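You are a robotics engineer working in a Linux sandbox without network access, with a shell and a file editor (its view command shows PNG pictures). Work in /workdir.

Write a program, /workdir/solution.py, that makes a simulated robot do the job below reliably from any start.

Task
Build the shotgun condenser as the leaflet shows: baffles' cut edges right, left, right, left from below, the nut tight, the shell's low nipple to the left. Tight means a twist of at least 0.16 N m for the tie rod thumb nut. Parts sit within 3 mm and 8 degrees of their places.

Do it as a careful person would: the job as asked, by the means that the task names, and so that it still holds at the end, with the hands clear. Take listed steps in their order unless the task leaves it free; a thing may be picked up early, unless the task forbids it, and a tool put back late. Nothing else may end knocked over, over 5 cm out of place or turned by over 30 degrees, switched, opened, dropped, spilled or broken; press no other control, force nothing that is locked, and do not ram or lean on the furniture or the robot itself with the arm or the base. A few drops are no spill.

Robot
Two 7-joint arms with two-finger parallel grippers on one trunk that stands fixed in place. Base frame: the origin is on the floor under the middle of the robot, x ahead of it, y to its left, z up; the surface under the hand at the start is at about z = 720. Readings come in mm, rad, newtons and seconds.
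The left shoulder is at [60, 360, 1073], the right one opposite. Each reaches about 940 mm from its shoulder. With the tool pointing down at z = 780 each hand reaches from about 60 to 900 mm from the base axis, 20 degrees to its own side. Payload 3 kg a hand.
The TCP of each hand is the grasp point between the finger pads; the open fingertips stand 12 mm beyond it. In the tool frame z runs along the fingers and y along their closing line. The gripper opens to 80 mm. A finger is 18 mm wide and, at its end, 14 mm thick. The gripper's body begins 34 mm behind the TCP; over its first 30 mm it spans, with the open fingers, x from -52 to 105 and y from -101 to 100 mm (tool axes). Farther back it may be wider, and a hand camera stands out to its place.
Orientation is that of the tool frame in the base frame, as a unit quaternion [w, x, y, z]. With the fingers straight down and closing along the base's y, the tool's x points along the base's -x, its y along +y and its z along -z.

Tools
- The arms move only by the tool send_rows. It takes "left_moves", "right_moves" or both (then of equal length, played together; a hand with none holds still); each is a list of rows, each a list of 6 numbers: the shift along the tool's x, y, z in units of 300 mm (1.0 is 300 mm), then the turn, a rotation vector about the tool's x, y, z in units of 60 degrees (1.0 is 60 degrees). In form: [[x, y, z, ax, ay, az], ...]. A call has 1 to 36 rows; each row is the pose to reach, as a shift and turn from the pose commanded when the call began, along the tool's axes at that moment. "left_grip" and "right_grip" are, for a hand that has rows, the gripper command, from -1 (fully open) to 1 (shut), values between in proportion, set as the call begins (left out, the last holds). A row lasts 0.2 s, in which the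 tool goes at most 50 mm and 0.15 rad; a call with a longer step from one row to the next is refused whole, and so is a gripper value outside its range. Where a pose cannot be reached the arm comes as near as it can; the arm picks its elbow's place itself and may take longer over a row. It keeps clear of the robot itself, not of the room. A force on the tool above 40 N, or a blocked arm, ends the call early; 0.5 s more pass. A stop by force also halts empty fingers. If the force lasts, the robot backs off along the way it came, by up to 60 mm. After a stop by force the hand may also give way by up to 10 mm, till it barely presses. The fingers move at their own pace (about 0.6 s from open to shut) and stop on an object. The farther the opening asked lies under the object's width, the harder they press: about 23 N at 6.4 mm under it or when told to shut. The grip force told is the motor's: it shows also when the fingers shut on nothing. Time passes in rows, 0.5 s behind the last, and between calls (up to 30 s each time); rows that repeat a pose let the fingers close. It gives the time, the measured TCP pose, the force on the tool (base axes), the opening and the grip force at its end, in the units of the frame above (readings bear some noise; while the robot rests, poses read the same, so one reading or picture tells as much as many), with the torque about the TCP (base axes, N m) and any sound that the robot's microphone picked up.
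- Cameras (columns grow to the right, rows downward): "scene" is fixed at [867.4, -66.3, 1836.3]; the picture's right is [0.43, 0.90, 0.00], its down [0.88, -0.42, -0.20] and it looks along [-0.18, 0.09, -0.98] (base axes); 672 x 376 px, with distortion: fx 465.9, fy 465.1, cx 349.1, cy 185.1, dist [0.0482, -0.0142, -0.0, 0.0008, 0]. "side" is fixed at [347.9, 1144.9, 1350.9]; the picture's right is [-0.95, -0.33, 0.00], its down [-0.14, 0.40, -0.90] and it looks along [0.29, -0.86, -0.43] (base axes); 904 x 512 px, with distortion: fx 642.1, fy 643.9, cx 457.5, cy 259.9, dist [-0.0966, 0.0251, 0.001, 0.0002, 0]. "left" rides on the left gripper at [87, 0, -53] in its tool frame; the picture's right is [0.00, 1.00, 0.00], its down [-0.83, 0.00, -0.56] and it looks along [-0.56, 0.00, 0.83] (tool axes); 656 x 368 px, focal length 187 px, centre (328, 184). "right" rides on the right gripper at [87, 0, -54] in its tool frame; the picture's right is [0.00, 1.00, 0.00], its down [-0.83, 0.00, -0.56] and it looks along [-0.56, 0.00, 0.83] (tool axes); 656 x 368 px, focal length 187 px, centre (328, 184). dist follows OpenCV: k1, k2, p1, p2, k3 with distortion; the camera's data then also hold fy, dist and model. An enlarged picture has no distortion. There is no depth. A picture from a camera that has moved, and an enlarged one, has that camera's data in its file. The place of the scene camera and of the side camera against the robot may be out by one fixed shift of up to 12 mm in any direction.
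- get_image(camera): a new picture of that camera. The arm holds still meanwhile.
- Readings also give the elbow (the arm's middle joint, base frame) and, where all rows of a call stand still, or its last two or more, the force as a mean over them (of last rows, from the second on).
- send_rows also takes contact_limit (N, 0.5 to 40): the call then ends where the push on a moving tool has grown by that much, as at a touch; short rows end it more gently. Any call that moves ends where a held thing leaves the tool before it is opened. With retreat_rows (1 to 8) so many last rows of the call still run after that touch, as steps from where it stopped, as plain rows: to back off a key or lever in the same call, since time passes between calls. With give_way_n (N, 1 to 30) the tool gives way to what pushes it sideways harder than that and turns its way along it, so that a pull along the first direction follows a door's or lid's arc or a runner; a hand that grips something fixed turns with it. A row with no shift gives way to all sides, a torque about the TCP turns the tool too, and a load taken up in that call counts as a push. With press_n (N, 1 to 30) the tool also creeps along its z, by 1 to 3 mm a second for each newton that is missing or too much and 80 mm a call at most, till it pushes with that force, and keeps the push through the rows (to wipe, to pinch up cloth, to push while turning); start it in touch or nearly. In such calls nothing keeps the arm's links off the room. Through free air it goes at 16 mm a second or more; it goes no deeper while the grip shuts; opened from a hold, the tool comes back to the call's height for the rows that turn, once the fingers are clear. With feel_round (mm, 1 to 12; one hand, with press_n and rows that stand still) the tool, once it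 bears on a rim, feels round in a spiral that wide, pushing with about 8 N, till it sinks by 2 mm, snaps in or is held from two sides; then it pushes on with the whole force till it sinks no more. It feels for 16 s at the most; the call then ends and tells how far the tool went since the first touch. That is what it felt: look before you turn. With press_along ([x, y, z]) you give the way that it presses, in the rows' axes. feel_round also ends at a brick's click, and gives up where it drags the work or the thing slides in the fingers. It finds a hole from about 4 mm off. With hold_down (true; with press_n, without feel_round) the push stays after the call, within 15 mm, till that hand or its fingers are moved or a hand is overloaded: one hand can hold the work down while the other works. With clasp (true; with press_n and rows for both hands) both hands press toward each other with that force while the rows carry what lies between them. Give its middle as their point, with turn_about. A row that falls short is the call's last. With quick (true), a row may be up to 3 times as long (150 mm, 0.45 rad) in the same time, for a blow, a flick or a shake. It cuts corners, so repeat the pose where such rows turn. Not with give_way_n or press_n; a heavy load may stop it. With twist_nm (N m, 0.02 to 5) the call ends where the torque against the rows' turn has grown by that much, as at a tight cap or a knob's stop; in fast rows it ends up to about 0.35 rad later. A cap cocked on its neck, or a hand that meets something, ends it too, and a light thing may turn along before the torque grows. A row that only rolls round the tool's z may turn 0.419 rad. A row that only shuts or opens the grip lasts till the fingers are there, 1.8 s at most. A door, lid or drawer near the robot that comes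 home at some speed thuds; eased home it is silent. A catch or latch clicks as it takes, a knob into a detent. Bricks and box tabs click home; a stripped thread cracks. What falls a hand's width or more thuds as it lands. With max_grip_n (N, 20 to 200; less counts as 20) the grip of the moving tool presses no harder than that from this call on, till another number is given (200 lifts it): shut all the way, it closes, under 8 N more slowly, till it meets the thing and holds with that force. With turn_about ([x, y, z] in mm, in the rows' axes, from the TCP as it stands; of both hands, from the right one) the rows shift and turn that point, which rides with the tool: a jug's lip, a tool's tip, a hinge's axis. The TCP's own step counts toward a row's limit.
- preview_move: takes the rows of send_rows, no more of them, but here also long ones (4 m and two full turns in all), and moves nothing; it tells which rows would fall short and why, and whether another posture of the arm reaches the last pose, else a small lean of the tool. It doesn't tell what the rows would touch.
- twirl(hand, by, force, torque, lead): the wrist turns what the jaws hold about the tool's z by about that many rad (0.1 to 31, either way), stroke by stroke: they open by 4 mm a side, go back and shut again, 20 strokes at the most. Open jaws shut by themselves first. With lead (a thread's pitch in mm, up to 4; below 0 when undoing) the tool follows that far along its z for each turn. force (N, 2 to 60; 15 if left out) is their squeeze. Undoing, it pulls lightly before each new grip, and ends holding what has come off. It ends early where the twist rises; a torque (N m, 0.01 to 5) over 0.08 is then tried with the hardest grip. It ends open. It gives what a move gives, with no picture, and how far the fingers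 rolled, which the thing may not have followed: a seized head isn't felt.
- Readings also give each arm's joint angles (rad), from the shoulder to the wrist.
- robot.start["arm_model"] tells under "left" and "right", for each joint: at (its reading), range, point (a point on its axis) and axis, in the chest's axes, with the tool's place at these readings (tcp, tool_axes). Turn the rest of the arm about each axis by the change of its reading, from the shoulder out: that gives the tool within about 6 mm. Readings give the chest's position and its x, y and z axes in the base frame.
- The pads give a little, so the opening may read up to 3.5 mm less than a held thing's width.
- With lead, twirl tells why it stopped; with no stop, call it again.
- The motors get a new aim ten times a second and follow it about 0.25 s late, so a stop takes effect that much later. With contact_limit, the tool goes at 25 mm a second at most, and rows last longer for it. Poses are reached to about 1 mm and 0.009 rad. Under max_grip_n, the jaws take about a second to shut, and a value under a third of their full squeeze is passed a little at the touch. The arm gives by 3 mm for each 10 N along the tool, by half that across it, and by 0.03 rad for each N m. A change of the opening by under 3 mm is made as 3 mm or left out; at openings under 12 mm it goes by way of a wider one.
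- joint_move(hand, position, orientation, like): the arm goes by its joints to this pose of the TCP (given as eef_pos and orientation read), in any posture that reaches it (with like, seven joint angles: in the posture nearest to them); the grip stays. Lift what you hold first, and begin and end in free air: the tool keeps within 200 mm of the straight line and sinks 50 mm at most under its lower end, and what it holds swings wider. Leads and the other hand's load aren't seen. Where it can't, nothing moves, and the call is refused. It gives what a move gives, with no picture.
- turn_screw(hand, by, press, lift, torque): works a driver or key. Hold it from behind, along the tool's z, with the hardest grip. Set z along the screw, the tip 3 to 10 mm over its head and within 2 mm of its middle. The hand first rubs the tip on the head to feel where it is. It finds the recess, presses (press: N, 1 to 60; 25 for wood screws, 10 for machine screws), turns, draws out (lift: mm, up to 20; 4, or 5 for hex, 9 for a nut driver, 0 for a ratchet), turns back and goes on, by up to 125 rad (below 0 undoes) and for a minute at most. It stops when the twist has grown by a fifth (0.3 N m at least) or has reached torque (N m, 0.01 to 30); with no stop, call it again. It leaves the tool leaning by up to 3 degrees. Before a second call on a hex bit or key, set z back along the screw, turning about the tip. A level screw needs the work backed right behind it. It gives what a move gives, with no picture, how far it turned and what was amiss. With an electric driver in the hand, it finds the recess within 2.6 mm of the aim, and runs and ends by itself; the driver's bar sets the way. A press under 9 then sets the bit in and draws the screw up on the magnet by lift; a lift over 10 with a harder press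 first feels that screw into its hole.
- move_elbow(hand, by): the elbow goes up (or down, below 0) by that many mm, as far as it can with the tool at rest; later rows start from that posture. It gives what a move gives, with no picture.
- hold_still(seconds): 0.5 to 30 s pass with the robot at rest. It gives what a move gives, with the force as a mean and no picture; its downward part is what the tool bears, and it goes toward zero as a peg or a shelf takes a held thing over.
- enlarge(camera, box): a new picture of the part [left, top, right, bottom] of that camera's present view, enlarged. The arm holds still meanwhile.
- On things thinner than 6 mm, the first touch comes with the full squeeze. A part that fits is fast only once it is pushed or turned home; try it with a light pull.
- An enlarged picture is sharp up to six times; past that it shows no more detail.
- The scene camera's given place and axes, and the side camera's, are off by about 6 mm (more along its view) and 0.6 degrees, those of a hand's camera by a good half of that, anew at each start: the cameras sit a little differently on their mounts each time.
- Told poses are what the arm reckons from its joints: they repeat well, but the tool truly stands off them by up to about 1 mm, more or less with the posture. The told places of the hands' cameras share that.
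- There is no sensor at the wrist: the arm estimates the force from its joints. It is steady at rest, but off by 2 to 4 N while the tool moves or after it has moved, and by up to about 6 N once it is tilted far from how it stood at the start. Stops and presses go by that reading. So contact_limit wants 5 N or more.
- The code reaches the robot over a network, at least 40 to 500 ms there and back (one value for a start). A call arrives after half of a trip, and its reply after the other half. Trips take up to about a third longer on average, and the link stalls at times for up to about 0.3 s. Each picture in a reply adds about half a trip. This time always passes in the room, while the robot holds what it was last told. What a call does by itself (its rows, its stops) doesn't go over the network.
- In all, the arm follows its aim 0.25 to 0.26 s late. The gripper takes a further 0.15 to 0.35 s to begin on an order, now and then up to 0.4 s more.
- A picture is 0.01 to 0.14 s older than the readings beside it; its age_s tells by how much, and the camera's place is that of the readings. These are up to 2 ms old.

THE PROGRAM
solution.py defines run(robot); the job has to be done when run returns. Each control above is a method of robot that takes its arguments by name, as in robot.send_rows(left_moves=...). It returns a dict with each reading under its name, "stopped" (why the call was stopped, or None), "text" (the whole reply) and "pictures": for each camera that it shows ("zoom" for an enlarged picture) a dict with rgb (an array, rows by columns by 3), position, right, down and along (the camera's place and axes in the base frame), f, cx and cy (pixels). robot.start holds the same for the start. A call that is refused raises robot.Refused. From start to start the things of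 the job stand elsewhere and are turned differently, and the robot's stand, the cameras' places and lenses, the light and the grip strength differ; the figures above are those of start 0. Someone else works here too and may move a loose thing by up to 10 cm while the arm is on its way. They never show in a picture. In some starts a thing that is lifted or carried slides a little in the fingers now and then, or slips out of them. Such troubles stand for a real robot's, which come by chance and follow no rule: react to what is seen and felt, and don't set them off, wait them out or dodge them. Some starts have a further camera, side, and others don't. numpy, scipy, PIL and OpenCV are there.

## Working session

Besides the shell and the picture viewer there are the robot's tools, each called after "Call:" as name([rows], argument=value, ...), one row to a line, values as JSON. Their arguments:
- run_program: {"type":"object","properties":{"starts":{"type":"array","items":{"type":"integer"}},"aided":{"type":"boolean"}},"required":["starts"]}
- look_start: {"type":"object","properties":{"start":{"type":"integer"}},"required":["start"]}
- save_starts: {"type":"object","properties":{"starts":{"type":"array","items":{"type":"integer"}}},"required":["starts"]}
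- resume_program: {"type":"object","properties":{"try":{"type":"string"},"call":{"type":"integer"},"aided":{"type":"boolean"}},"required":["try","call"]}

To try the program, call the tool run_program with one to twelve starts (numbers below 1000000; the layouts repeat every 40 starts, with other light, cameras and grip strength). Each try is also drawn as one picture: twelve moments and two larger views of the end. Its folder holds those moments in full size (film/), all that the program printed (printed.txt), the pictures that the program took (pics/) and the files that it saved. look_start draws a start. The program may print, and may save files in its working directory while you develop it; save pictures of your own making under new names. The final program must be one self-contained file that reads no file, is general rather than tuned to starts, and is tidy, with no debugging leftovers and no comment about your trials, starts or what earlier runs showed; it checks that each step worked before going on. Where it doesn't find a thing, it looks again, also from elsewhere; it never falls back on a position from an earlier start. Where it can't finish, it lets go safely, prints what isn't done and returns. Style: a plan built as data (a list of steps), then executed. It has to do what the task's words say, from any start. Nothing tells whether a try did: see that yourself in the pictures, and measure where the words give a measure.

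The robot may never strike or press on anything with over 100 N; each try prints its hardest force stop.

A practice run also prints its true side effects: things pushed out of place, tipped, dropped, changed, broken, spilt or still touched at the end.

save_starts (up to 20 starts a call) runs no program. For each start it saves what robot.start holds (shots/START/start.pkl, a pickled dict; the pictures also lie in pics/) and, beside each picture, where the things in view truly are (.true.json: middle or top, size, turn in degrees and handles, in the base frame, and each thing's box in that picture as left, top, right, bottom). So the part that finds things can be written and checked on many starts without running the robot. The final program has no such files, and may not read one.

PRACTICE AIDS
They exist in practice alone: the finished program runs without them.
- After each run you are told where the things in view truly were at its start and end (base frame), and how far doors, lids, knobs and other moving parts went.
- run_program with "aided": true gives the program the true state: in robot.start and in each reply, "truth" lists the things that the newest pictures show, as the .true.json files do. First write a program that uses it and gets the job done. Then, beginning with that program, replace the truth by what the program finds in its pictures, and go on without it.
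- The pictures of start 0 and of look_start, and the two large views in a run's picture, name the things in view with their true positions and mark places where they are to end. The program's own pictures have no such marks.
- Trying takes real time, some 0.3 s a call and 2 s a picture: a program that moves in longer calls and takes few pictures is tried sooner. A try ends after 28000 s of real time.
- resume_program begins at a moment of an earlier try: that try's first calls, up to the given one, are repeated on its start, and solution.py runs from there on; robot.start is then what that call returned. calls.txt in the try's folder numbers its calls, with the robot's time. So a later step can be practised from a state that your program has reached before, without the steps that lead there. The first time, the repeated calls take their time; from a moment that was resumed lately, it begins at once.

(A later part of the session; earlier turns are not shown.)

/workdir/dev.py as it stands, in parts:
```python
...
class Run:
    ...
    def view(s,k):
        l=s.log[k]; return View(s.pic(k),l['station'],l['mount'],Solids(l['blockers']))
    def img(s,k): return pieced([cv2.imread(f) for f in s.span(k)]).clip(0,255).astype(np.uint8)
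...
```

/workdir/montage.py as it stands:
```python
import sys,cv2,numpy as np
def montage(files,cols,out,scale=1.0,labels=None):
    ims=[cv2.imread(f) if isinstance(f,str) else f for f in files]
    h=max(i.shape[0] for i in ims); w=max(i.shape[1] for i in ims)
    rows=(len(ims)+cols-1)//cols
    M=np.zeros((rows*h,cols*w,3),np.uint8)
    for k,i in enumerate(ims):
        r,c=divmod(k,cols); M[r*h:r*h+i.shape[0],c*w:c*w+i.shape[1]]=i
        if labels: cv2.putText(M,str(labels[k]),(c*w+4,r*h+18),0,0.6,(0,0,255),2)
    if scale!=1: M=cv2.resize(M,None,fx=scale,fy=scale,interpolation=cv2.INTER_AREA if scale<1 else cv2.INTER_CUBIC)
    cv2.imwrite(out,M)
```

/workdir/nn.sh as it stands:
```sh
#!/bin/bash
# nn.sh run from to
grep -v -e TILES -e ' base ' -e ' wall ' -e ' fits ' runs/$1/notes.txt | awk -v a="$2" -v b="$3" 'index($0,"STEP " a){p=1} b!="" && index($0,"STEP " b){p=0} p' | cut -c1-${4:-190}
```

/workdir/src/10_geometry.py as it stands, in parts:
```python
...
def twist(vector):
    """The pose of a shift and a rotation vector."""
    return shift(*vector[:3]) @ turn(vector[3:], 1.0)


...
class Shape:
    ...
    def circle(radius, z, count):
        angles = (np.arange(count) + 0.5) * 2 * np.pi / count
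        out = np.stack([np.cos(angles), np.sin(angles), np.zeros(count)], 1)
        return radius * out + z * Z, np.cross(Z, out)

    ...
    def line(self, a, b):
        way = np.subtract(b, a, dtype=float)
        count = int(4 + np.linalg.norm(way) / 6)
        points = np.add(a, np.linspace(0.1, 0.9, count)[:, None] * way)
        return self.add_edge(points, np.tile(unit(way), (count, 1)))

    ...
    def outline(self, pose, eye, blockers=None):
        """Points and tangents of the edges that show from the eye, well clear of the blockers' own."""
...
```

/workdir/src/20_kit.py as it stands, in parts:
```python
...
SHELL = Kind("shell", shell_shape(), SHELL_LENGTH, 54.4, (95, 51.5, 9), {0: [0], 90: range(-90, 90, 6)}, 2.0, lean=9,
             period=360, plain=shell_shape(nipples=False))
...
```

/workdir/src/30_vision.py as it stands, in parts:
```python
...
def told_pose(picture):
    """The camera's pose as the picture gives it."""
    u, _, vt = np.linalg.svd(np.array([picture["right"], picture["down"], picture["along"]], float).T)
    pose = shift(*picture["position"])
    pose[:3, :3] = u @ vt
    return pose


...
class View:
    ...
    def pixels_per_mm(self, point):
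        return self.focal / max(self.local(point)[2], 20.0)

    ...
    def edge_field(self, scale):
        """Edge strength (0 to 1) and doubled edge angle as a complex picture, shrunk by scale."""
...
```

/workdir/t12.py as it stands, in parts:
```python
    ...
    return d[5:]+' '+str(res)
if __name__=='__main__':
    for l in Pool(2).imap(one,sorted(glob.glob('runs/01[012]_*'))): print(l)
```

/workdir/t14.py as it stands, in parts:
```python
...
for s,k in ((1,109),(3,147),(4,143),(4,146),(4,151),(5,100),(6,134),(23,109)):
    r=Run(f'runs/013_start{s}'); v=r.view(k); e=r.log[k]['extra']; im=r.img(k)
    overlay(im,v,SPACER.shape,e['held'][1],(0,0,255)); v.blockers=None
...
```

View /workdir/v/a.png

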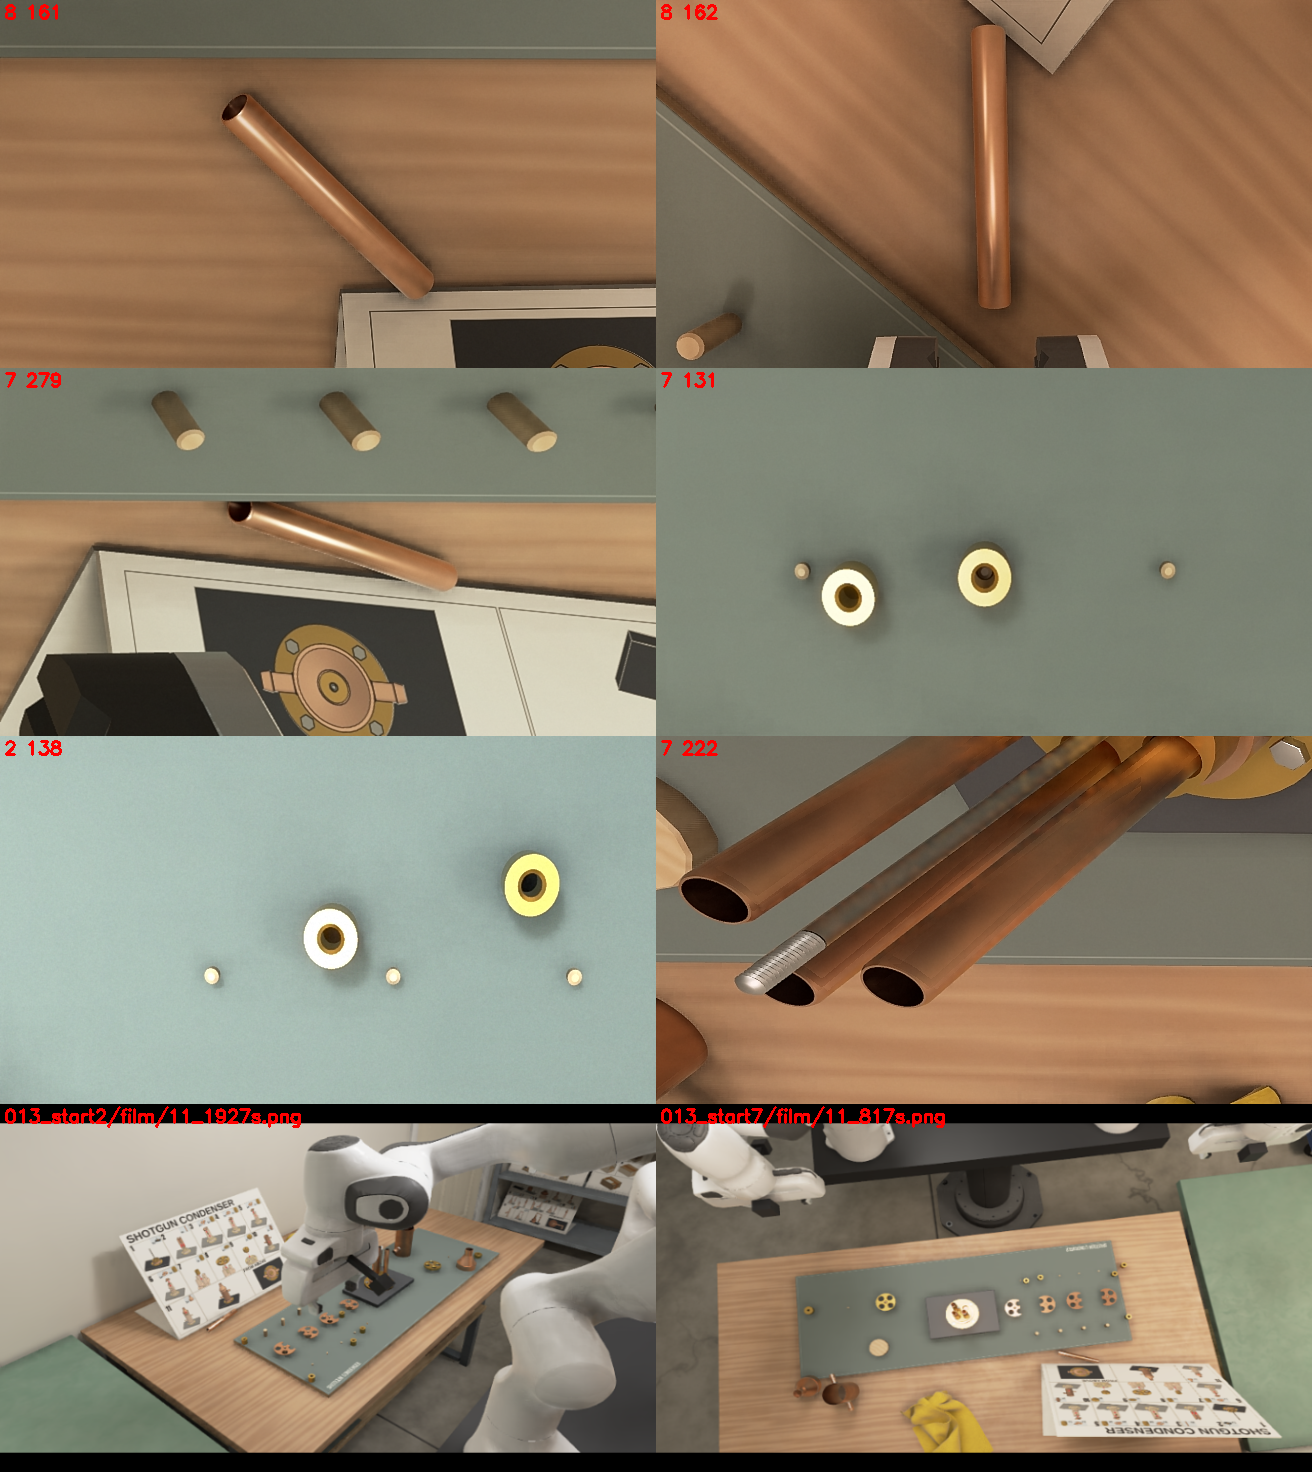

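```bash
cd /workdir && ./nn.sh 013_start10 "shell" "cone" 235 | grep -v -e STOP -e leads | sed 's/stopped in row \([0-9]*\).*/slip@\1/'; echo; ./nn.sh 013_start5 "shell" "cone" 235 | grep -v -e STOP -e leads | sed 's/stopped in row \([0-9]*\).*/slip@\1/'
```

```text
 823.2 c441 p127 STEP shell, low nipple left
 823.2 c441 p127 choose 0.47 right [180.0 -298.7 14.6 -16.6 89.3 -23.0] pick [-4.00 -0.00 -0.00] hold [-3.60 -1.70 51.50] 90 open 66.4 drop [-0.00 -0.00 -0.00] [-176.60 -230.00 27.20] lying 90
 828.2 c443 p128 confirm shell 0.69 [180.0 -298.7 14.6 -16.6 89.3 -23.0] -> [180.1 -297.2 14.7 -16.7 89.4 -24.3]
 835.2 c445 p128 gap 53.8 22.9
 838.2 c446 p128 MISHAP slip@11
 854.5 c456 p133 confirm shell 0.66 [111.5 -468.9 14.9 15.2 89.1 -15.2] -> [112.9 -468.7 14.8 -114.1 48.6 -123.8]
 854.5 c456 p133 choose 0.49 right [112.9 -468.7 14.8 -114.1 48.6 -123.8] pick [-20.00 0.00 0.00] hold [3.60 -1.80 51.50] 90 open 66.4 drop [-0.00 0.00 -0.00] [-176.50 -230.00 28.20] lying 90
 870.0 c458 p134 confirm shell 0.65 [112.9 -468.7 14.8 -114.1 48.6 -123.8] -> [113.1 -469.7 14.4 -16.4 91.8 -45.6]
 870.0 c458 p134 choose 4.47 right [113.1 -469.7 14.4 -16.4 91.8 -45.6] pick [-19.00 0.00 -0.00] hold [-5.40 -4.40 51.50] 90 open 66.4 drop [0.00 0.00 0.00] [-176.60 -230.00 37.40] lying 90
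 877.4 c460 p134 gap 53.8 23.1
 880.0 c461 p134 MISHAP slip@8
 897.0 c471 p139 confirm shell 0.71 [110.2 -456.4 14.9 9.3 89.7 -9.3] -> [111.2 -456.5 14.7 -115.0 38.2 -120.4]
 897.0 c471 p139 choose 0.59 right [111.2 -456.5 14.7 -115.0 38.2 -120.4] pick [-12.00 0.00 -0.00] hold [3.60 -1.70 51.50] 90 open 66.4 drop [-0.00 -0.00 -0.00] [-176.60 -230.00 27.00] lying 90
 913.1 c473 p140 confirm shell 0.64 [111.2 -456.5 14.7 -115.0 38.2 -120.4] -> [110.8 -457.7 14.6 -114.7 37.8 -119.9]
 920.1 c475 p140 gap 53.8 23.2
 925.0 c476 p140 MISHAP slip@19
 928.2 c481 p142 confirm shell 0.52 [-242.7 -120.2 26.9 -12.5 89.4 12.5] -> [-242.6 -120.0 26.9 72.7 75.5 90.8]
 928.2 c482 p143 confirm shell 0.46 [-240.1 -129.4 26.9 -12.0 89.4 12.0] -> [-240.0 -129.1 26.9 80.8 70.1 96.0]
 928.2 c483 p144 confirm shell 0.46 [-237.1 -135.6 26.9 -15.3 89.1 15.3] -> [-241.4 -128.2 26.9 -45.2 79.3 -28.3]
 950.3 c489 p148 confirm shell 0.34 [-241.1 -122.9 26.9 -14.1 89.2 14.1] -> [-241.8 -122.2 26.9 -44.5 78.8 -18.1]
 950.3 c490 p149 confirm shell 0.57 [-239.7 -131.4 26.9 -13.2 89.3 13.2] -> [-238.7 -114.3 12.1 -29.4 74.4 -13.8]
 965.8 c493 p151 confirm shell 0.52 [-242.0 -134.6 20.9 -1.0 85.7 1.4] -> [-241.9 -135.0 20.8 -9.5 85.2 -8.8]
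 965.8 c494 p152 confirm shell 0.48 [-242.1 -136.4 23.3 -0.9 85.8 1.2] -> [-242.2 -136.9 23.3 -10.2 85.4 -9.1]
 965.8 c495 p153 confirm shell 0.79 [-235.7 -127.7 26.9 -18.2 88.7 18.2] -> [-239.1 -114.5 13.2 -27.3 75.0 -11.4]
 965.8 c495 p153 choose 75.51 right [-239.1 -114.5 13.2 -27.3 75.0 -11.4] pick [13.00 -25.00 0.00] hold [-2.90 -1.50 97.30] 55 open 66.4 drop [30.00 55.00 -0.00] [-125.00 0.00 0.00] upright 0
 988.3 c497 p154 confirm shell 0.6 [-239.1 -114.5 13.2 -27.3 75.0 -11.4] -> [-239.4 -114.9 13.4 -29.2 74.7 -14.0]
 988.3 c497 p154 MISHAP the shell is no longer where it was
 994.1 c501 p156 confirm shell 0.49 [-269.5 -106.3 14.9 69.2 69.4 -69.2] -> [-269.0 -105.5 14.9 19.1 -117.2 117.1]
 994.1 c502 p157 confirm shell 0.44 [-214.7 -110.4 14.9 69.4 69.2 -69.4] -> [-214.7 -110.4 14.9 89.6 -9.8 9.8]
 994.1 c503 p158 confirm shell 0.43 [-305.1 -0.5 14.9 69.3 69.3 -69.3] -> [-305.0 -0.1 14.9 3.1 125.9 -125.9]
 994.1 c504 p159 confirm shell 0.5 [-271.5 -0.4 14.9 69.2 69.4 -69.2] -> [-268.7 -0.1 14.9 5.7 124.6 -124.6]
1009.3 c507 p161 confirm shell 0.84 [-239.9 -114.3 12.9 -10.0 79.2 10.5] -> [-239.9 -113.5 13.8 -28.2 74.7 -12.1]
1009.3 c507 p161 choose 75.52 right [-239.9 -113.5 13.8 -28.2 74.7 -12.1] pick [13.00 -25.00 -0.00] hold [-2.90 -1.50 97.30] 55 open 66.4 drop [30.00 55.00 0.00] [-125.00 0.00 0.00] upright 0
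1025.7 c509 p162 confirm shell 0.66 [-239.9 -113.5 13.8 -28.2 74.7 -12.1] -> [-239.6 -115.0 13.4 -29.8 74.5 -14.0]
1032.4 c511 p162 gap 53.8 23.4
1039.4 c514 p163 miss [1.89 2.42 160.24] [0.38 -0.24 -0.01]
1042.8 c518 p164 miss [2.61 -0.93 -0.48] [-0.03 -0.87 0.13]
1046.2 c519 p164 lowered -0.37 [1.7, 1.4, 3.9]
1046.2 c522 p165 before release [0.58 0.62 -0.13] [0.14 -0.23 0.03]
1051.4 c524 p165 choose 9.01 right [-125.0 0.0 0.0 -0.0 0.0 2.1] pick [32.00 -0.00 0.00] hold [0.00 0.00 99.00] 0 open 66.4 drop [30.00 -0.00 0.00] [0.00 0.00 36.00] seat 0
1057.3 c526 p166 confirm shell 0.7 [-125.0 0.0 0.0 -0.0 0.0 2.1] -> [-124.2 0.4 -1.9 -0.2 0.5 2.6]
1057.3 c526 p166 choose 9.19 right [-124.2 0.4 -1.9 -0.2 0.5 2.6] pick [33.00 -1.00 0.00] hold [0.00 0.00 99.00] 0 open 66.4 drop [30.00 -0.00 0.00] [0.00 0.00 36.00] seat 0
1066.5 c528 p166 gap 54.0 22.6
1069.3 c529 p166 MISHAP slip@10
1073.2 c534 p168 confirm shell 0.61 [-120.8 9.7 -0.1 0.0 0.0 -0.0] -> [-121.1 10.7 -0.0 -0.0 0.0 8.5]
1073.2 c534 p168 choose 9.0 right [-121.1 10.7 -0.0 -0.0 0.0 8.5] pick [23.00 -0.00 -0.00] hold [0.00 0.00 99.00] 0 open 66.4 drop [15.00 -0.00 0.00] [0.00 0.00 36.00] seat 0
1081.0 c536 p169 confirm shell 0.62 [-121.1 10.7 -0.0 -0.0 0.0 8.5] -> [-121.6 10.7 -0.4 -0.0 -0.0 9.9]
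1088.2 c538 p169 gap 54.3 23.1
1091.6 c542 p170 miss [-1.36 -0.31 17.93] [-0.06 0.34 0.13]
1094.5 c546 p171 miss [0.02 0.35 0.56] [0.28 -0.01 0.10]
1109.5 c548 p171 lowered -0.53 [0.5, 1.4, 4.0]
1109.5 c551 p172 before release [0.53 -0.09 0.11] [0.05 0.13 -0.35]
1115.0 c553 p172 SHORT [1.2 -0.2 159.9 -22.8 178.2 0.1] [0.5 -0.7 157.1 -22.9 178.2 -0.1] 0 [-0.672, 0.972, 1.29, 1.995, -1.089, 1.114, 0.869]
1115.0 c555 p173 seat 0.78[0.3 -0.2 -0.7 0.0 0.1 -0.4] 0.78[0.3 -0.2 -0.7 0.0 0.1 -0.4]

 748.8 c418 p120 STEP shell, low nipple left
 748.8 c418 p120 choose 23.63 right [183.4 -240.5 14.9 50.9 85.2 74.2] pick [17.00 17.00 0.00] hold [-0.70 3.80 7.80] 107 open 66.4 drop [0.00 17.00 -0.00] [-176.60 -230.00 52.40] lying 90
 753.8 c420 p121 confirm shell 0.21 [183.4 -240.5 14.9 50.9 85.2 74.2] -> [151.3 -247.9 17.1 -110.9 7.3 -103.2]
 753.8 c420 p121 MISHAP the shell is no longer where it was
 760.2 c424 p123 confirm shell 0.65 [184.0 -242.4 14.9 -14.2 89.2 14.2] -> [184.0 -241.7 14.9 6.5 91.6 34.7]
 760.2 c424 p123 choose 19.16 right [184.0 -241.7 14.9 6.5 91.6 34.7] pick [18.00 8.00 0.00] hold [-3.60 1.80 8.40] 98 open 66.4 drop [-0.00 8.00 0.00] [-176.50 -230.00 28.00] lying 90
 770.5 c426 p124 confirm shell 0.76 [184.0 -241.7 14.9 6.5 91.6 34.7] -> [184.3 -240.0 13.0 17.2 90.8 44.2]
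 770.5 c426 p124 choose 19.3 right [184.3 -240.0 13.0 17.2 90.8 44.2] pick [18.00 9.00 -0.00] hold [-3.10 2.50 8.40] 98 open 66.4 drop [0.00 8.00 -0.00] [-176.60 -230.00 37.10] lying 90
 776.4 c428 p124 gap 53.8 38.4
 781.1 c431 p125 miss [-0.71 -1.11 160.08] [0.17 0.29 0.50]
 784.4 c434 p126 miss [0.33 0.35 -0.26] [-0.08 -0.08 -0.40]
 787.5 c435 p126 lowered -2.5 [-0.6, -2.7, -1.4]
 787.5 c437 p127 before release [-0.19 -0.26 -2.86] [-0.07 0.11 0.17]
 791.4 c439 p127 choose 67.73 right [-176.6 -230.0 37.1 30.5 86.2 30.5] pick [0.00 -45.00 -0.00] hold [-2.20 1.80 97.80] 45 open 66.4 drop [30.00 45.00 -0.00] [-125.00 -0.00 0.00] upright 0
 799.6 c441 p128 confirm shell 0.59 [-176.6 -230.0 37.1 30.5 86.2 30.5] -> [-178.8 -230.0 25.0 22.3 86.6 21.2]
 799.6 c441 p128 MISHAP the shell is no longer where it was
 806.1 c445 p130 confirm shell 0.6 [-178.3 -231.9 26.8 -0.0 90.0 0.0] -> [-178.2 -231.7 26.7 20.2 88.4 21.2]
 806.1 c446 p131 confirm shell 0.35 [-175.5 -196.7 26.9 4.0 89.9 -4.0] -> [-175.5 -190.4 26.9 81.0 58.1 75.6]
 806.1 c447 p132 confirm shell 0.29 [-178.0 -269.0 26.9 -8.9 89.7 8.9] -> [-177.6 -268.1 26.9 -80.6 55.3 -68.4]
 806.1 c448 p133 confirm shell 0.26 [-176.1 -266.7 26.9 -4.1 89.9 4.1] -> [-179.5 -266.0 26.9 -80.2 58.8 -74.7]
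 823.8 c451 p135 confirm shell 0.76 [-178.7 -229.3 26.6 0.2 90.0 -0.2] -> [-178.7 -229.5 26.6 20.4 88.3 20.1]
 823.8 c451 p135 choose 67.74 right [-178.7 -229.5 26.6 20.4 88.3 20.1] pick [-0.00 -45.00 0.00] hold [-2.50 1.20 97.80] 45 open 66.4 drop [30.00 45.00 -0.00] [-125.00 -0.00 0.00] upright 0
 835.6 c453 p136 confirm shell 0.6 [-178.7 -229.5 26.6 20.4 88.3 20.1] -> [-179.0 -230.2 25.3 22.2 86.7 21.1]
 842.2 c455 p136 gap 54.0 38.5
 848.2 c459 p137 miss [1.71 0.96 160.85] [0.13 -0.12 0.09]
 852.3 c460 p137 SHORT [-128.8 -2.1 105.4 -35.3 131.3 14.5] [-128.4 -1.5 156.1 -35.2 131.4 14.5] 0 [0.354, 0.393, 0.124, 2.55, -0.009, -0.579, -0.066]
 852.3 c460 p137 MISHAP the arm fell short
 856.1 c466 p138 miss [-0.11 0.00 160.85] [-0.28 0.68 -0.08]
 859.8 c467 p138 SHORT [-129.0 -2.3 105.4 -35.3 131.1 14.5] [-128.2 -2.1 160.8 -35.4 131.5 14.5] 0 [0.387, 0.377, 0.084, 2.553, -0.037, -0.567, -0.035]
 859.8 c467 p138 MISHAP the arm fell short
 863.6 c473 p139 miss [-0.21 -0.22 161.23] [-0.00 -0.04 0.02]
 867.1 c474 p139 SHORT [-129.1 -2.4 105.4 -35.3 131.0 14.5] [-128.0 -1.4 159.2 -35.4 131.5 14.5] 0 [0.375, 0.38, 0.101, 2.552, -0.023, -0.567, -0.049]
 867.1 c474 p139 MISHAP the arm fell short
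 888.9 c485 p141 confirm shell 0.74 [-123.3 229.2 -0.0 0.0 0.0 0.0] -> [-124.1 229.7 -0.2 -0.0 -0.0 53.9]
 888.9 c485 p141 choose 8.94 right [-124.1 229.7 -0.2 -0.0 -0.0 53.9] pick [54.00 0.00 -0.00] hold [0.00 0.00 99.00] 0 open 66.4 drop [-0.00 -0.00 0.00] [0.00 0.00 36.00] seat 0
 903.9 c488 p142 confirm shell 0.8 [-124.1 229.7 -0.2 -0.0 -0.0 53.9] -> [-123.4 231.2 -2.1 0.3 -0.4 53.8]
 903.9 c488 p142 choose 9.11 right [-123.4 231.2 -2.1 0.3 -0.4 53.8] pick [54.00 0.00 0.00] hold [0.00 0.00 99.00] 0 open 66.4 drop [-0.00 -0.00 0.00] [0.00 0.00 36.00] seat 0
 911.7 c490 p142 gap 54.4 37.5
 915.8 c494 p143 miss [-1.32 -0.32 20.54] [0.29 0.32 0.11]
 918.6 c498 p144 miss [-0.01 1.58 0.64] [0.36 0.33 -0.12]
 921.4 c502 p145 miss [-0.65 -0.77 -0.29] [-0.11 0.16 -0.14]
 936.1 c504 p145 lowered -2.5 [-2.7, -1.5, 3.1]
 936.1 c506 p146 before release [1.05 0.01 -0.16] [0.08 0.03 0.43]
 940.6 c510 p147 seat 0.82[0.4 -0.1 -0.6 -0.1 0.0 0.3] 0.82[0.4 -0.1 -0.6 -0.1 0.0 0.3]
```

```bash
cd /workdir && cat > t15.py <<'EOF'
from dev import *
import re
def confirms(d,kind):
    for l in open(d+'/notes.txt'):
        m=re.match(r'\s*\S+ c\d+ p(\d+) confirm (.*) ([\d.-]+) \[.*-> \[(.*)\]',l)
        if m and m[2]==kind: yield int(m[1]),float(m[3]),twist(np.array(m[4].split(),float))
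def marked(r,k,shape,pose,scale=1.2):
    v=r.view(k); im=cv2.resize(r.img(k),None,fx=scale,fy=scale); pts,px,n=v.outline(shape,pose)
    sc=int(np.clip(round(0.25*v.pixels_per_mm(pts.mean(0))),1,16)); f=v.edge_field(sc)
    c=np.clip((px[:,0]+.5)/sc+1,0,f.shape[1]-1).astype(int); rr=np.clip((px[:,1]+.5)/sc+1,0,f.shape[0]-1).astype(int)
    a=(f[rr,c]*(n[:,0]-1j*n[:,1])**2).real
    for p,x in zip(px,a): cv2.circle(im,(int(p[0]*scale),int(p[1]*scale)),2,(0,255,0) if x>.5 else (255,0,0),-1)
    return im
if __name__=='__main__':
    ims=[];lab=[]
    for s,k in ((0,138),(10,169),(10,154),(5,128)):
        r=Run(f'runs/013_start{s}'); _,sc,pose=[c for c in confirms(r.d,'shell') if c[0]==k][0]
        ims.append(marked(r,k,SHELL.plain,pose)); lab.append(f'{s} {k} {sc}')
    montage(ims,2,'v/a.png',labels=lab)
EOF
python3 t15.py; python3 -c "
import pickle;s=pickle.load(open('shots/0/start.pkl','rb'));print(s.keys());m=s['arm_model']['right'];print(m.keys() if isinstance(m,dict) else m);print([j['range'] for j in m['joints']])"; python3 -c "
import json;t=json.load(open('shots/7/pics/000_scene.true.json'));print([x.get('name') for x in (t if isinstance(t,list) else t['things'])])"
```

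```text
dict_keys(['stopped', 'text', 'clock', 'left_eef_pos', 'left_orientation', 'left_force', 'left_moment', 'left_finger_gap', 'left_finger_force', 'left_joint angles', 'left_elbow', 'right_eef_pos', 'right_orientation', 'right_force', 'right_moment', 'right_finger_gap', 'right_finger_force', 'right_joint angles', 'right_elbow', 'chest position', 'chest axes', 'pictures', 'arm_model'])
dict_keys(['at', 'range', 'point', 'axis', 'slides', 'tcp', 'tool_axes'])
['vapour tube', 'vapour tube', 'vapour tube', 'vapour tube', 'brass spacer', 'cut baffle', 'brass spacer', 'cut baffle', 'brass spacer', 'cut baffle', 'brass spacer', 'cut baffle', 'brass spacer', 'brass tube sheet', 'condenser shell', 'inlet cone']Traceback (most recent call last):
  File "<string>", line 2, in <module>
    import pickle;s=pickle.load(open('shots/0/start.pkl','rb'));print(s.keys());m=s['arm_model']['right'];print(m.keys() if isinstance(m,dict) else m);print([j['range'] for j in m['joints']])
                                                                                                                                                                                  ~^^^^^^^^^^
KeyError: 'joints'
```

View /workdir/v/a.png

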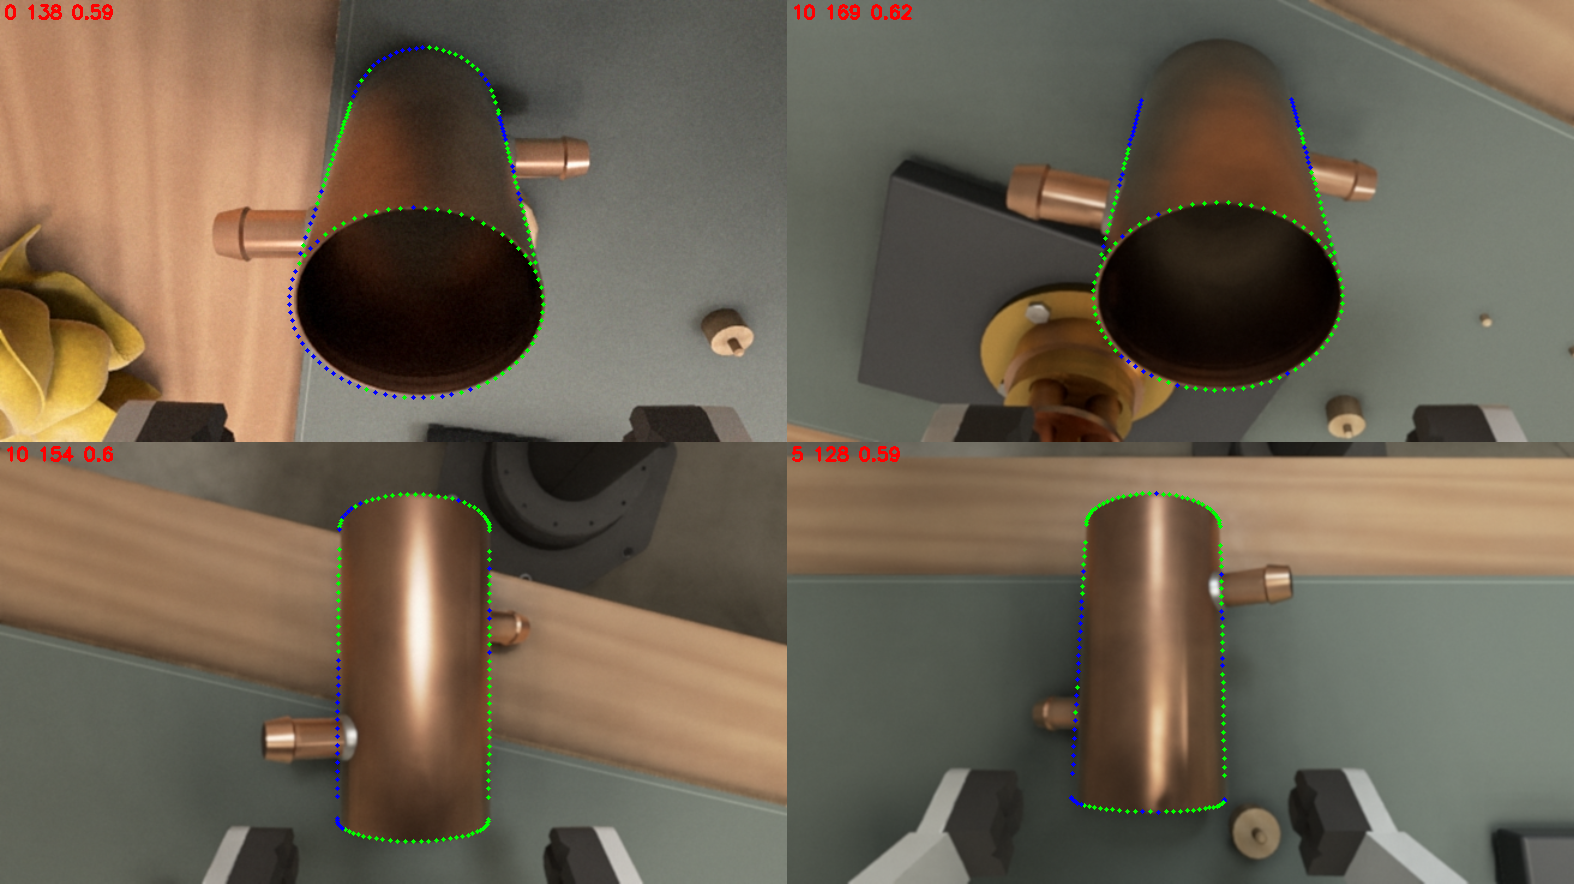

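```bash
cd /workdir && python3 - <<'EOF'
import pickle,cv2,numpy as np
from montage import montage
from dev import *
BASES={0:(685,-95),1:(635,-45),2:(585,5),3:(635,-95),6:(635,5),7:(635,-145),8:(685,-45),10:(585,-95),12:(685,5),14:(735,55),15:(585,-45),16:(735,-95),18:(585,-145),21:(735,-45),23:(785,5),24:(685,-145),25:(635,-145),27:(585,-95),29:(585,5),26:(735,55)}
ims=[];lab=[]
for s,(bx,by) in BASES.items():
    st=pickle.load(open(f'shots/{s}/start.pkl','rb')); p=st['pictures']['scene']
    # rectify on the table plane, station frame, 3 mm a pixel
    xs=np.arange(-330,520,2.5); ys=np.arange(760,-760,-2.5)
    P=np.stack([xs[::-1,None]+bx+0*ys[None],ys[None]+by+0*xs[:,None],720+0*xs[:,None]*ys[None]],-1)
    T=told_pose(p); L=(P-T[:3,3])@T[:3,:3]
    K=np.array([[p['f'],0,p['cx']],[0,p.get('fy',p['f']),p['cy']],[0,0,1.]])
    px=cv2.projectPoints(L.reshape(-1,3),np.zeros(3),np.zeros(3),K,np.array(p.get('dist',[0]*5),float))[0].reshape(len(xs),len(ys),2).astype(np.float32)
    im=cv2.remap(p['rgb'][:,:,::-1].copy(),px,None,cv2.INTER_LINEAR)
    for x in (165,): cv2.line(im,(0,int((520-x)/2.5)),(im.shape[1],int((520-x)/2.5)),(255,0,0),1)
    ims.append(im); lab.append(str(s))
montage(ims,4,'v/a.png',scale=0.78,labels=lab)
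print(pickle.load(open('shots/0/start.pkl','rb'))['arm_model']['right']['range'])
EOF
```

```text
[[-2.86234, 2.86234], [-1.72788, 1.72788], [-2.86234, 2.86234], [0.10472, 3.03687], [-2.86234, 2.86234], [-0.57596, 3.12414], [-3.64774, 2.07694]]
```

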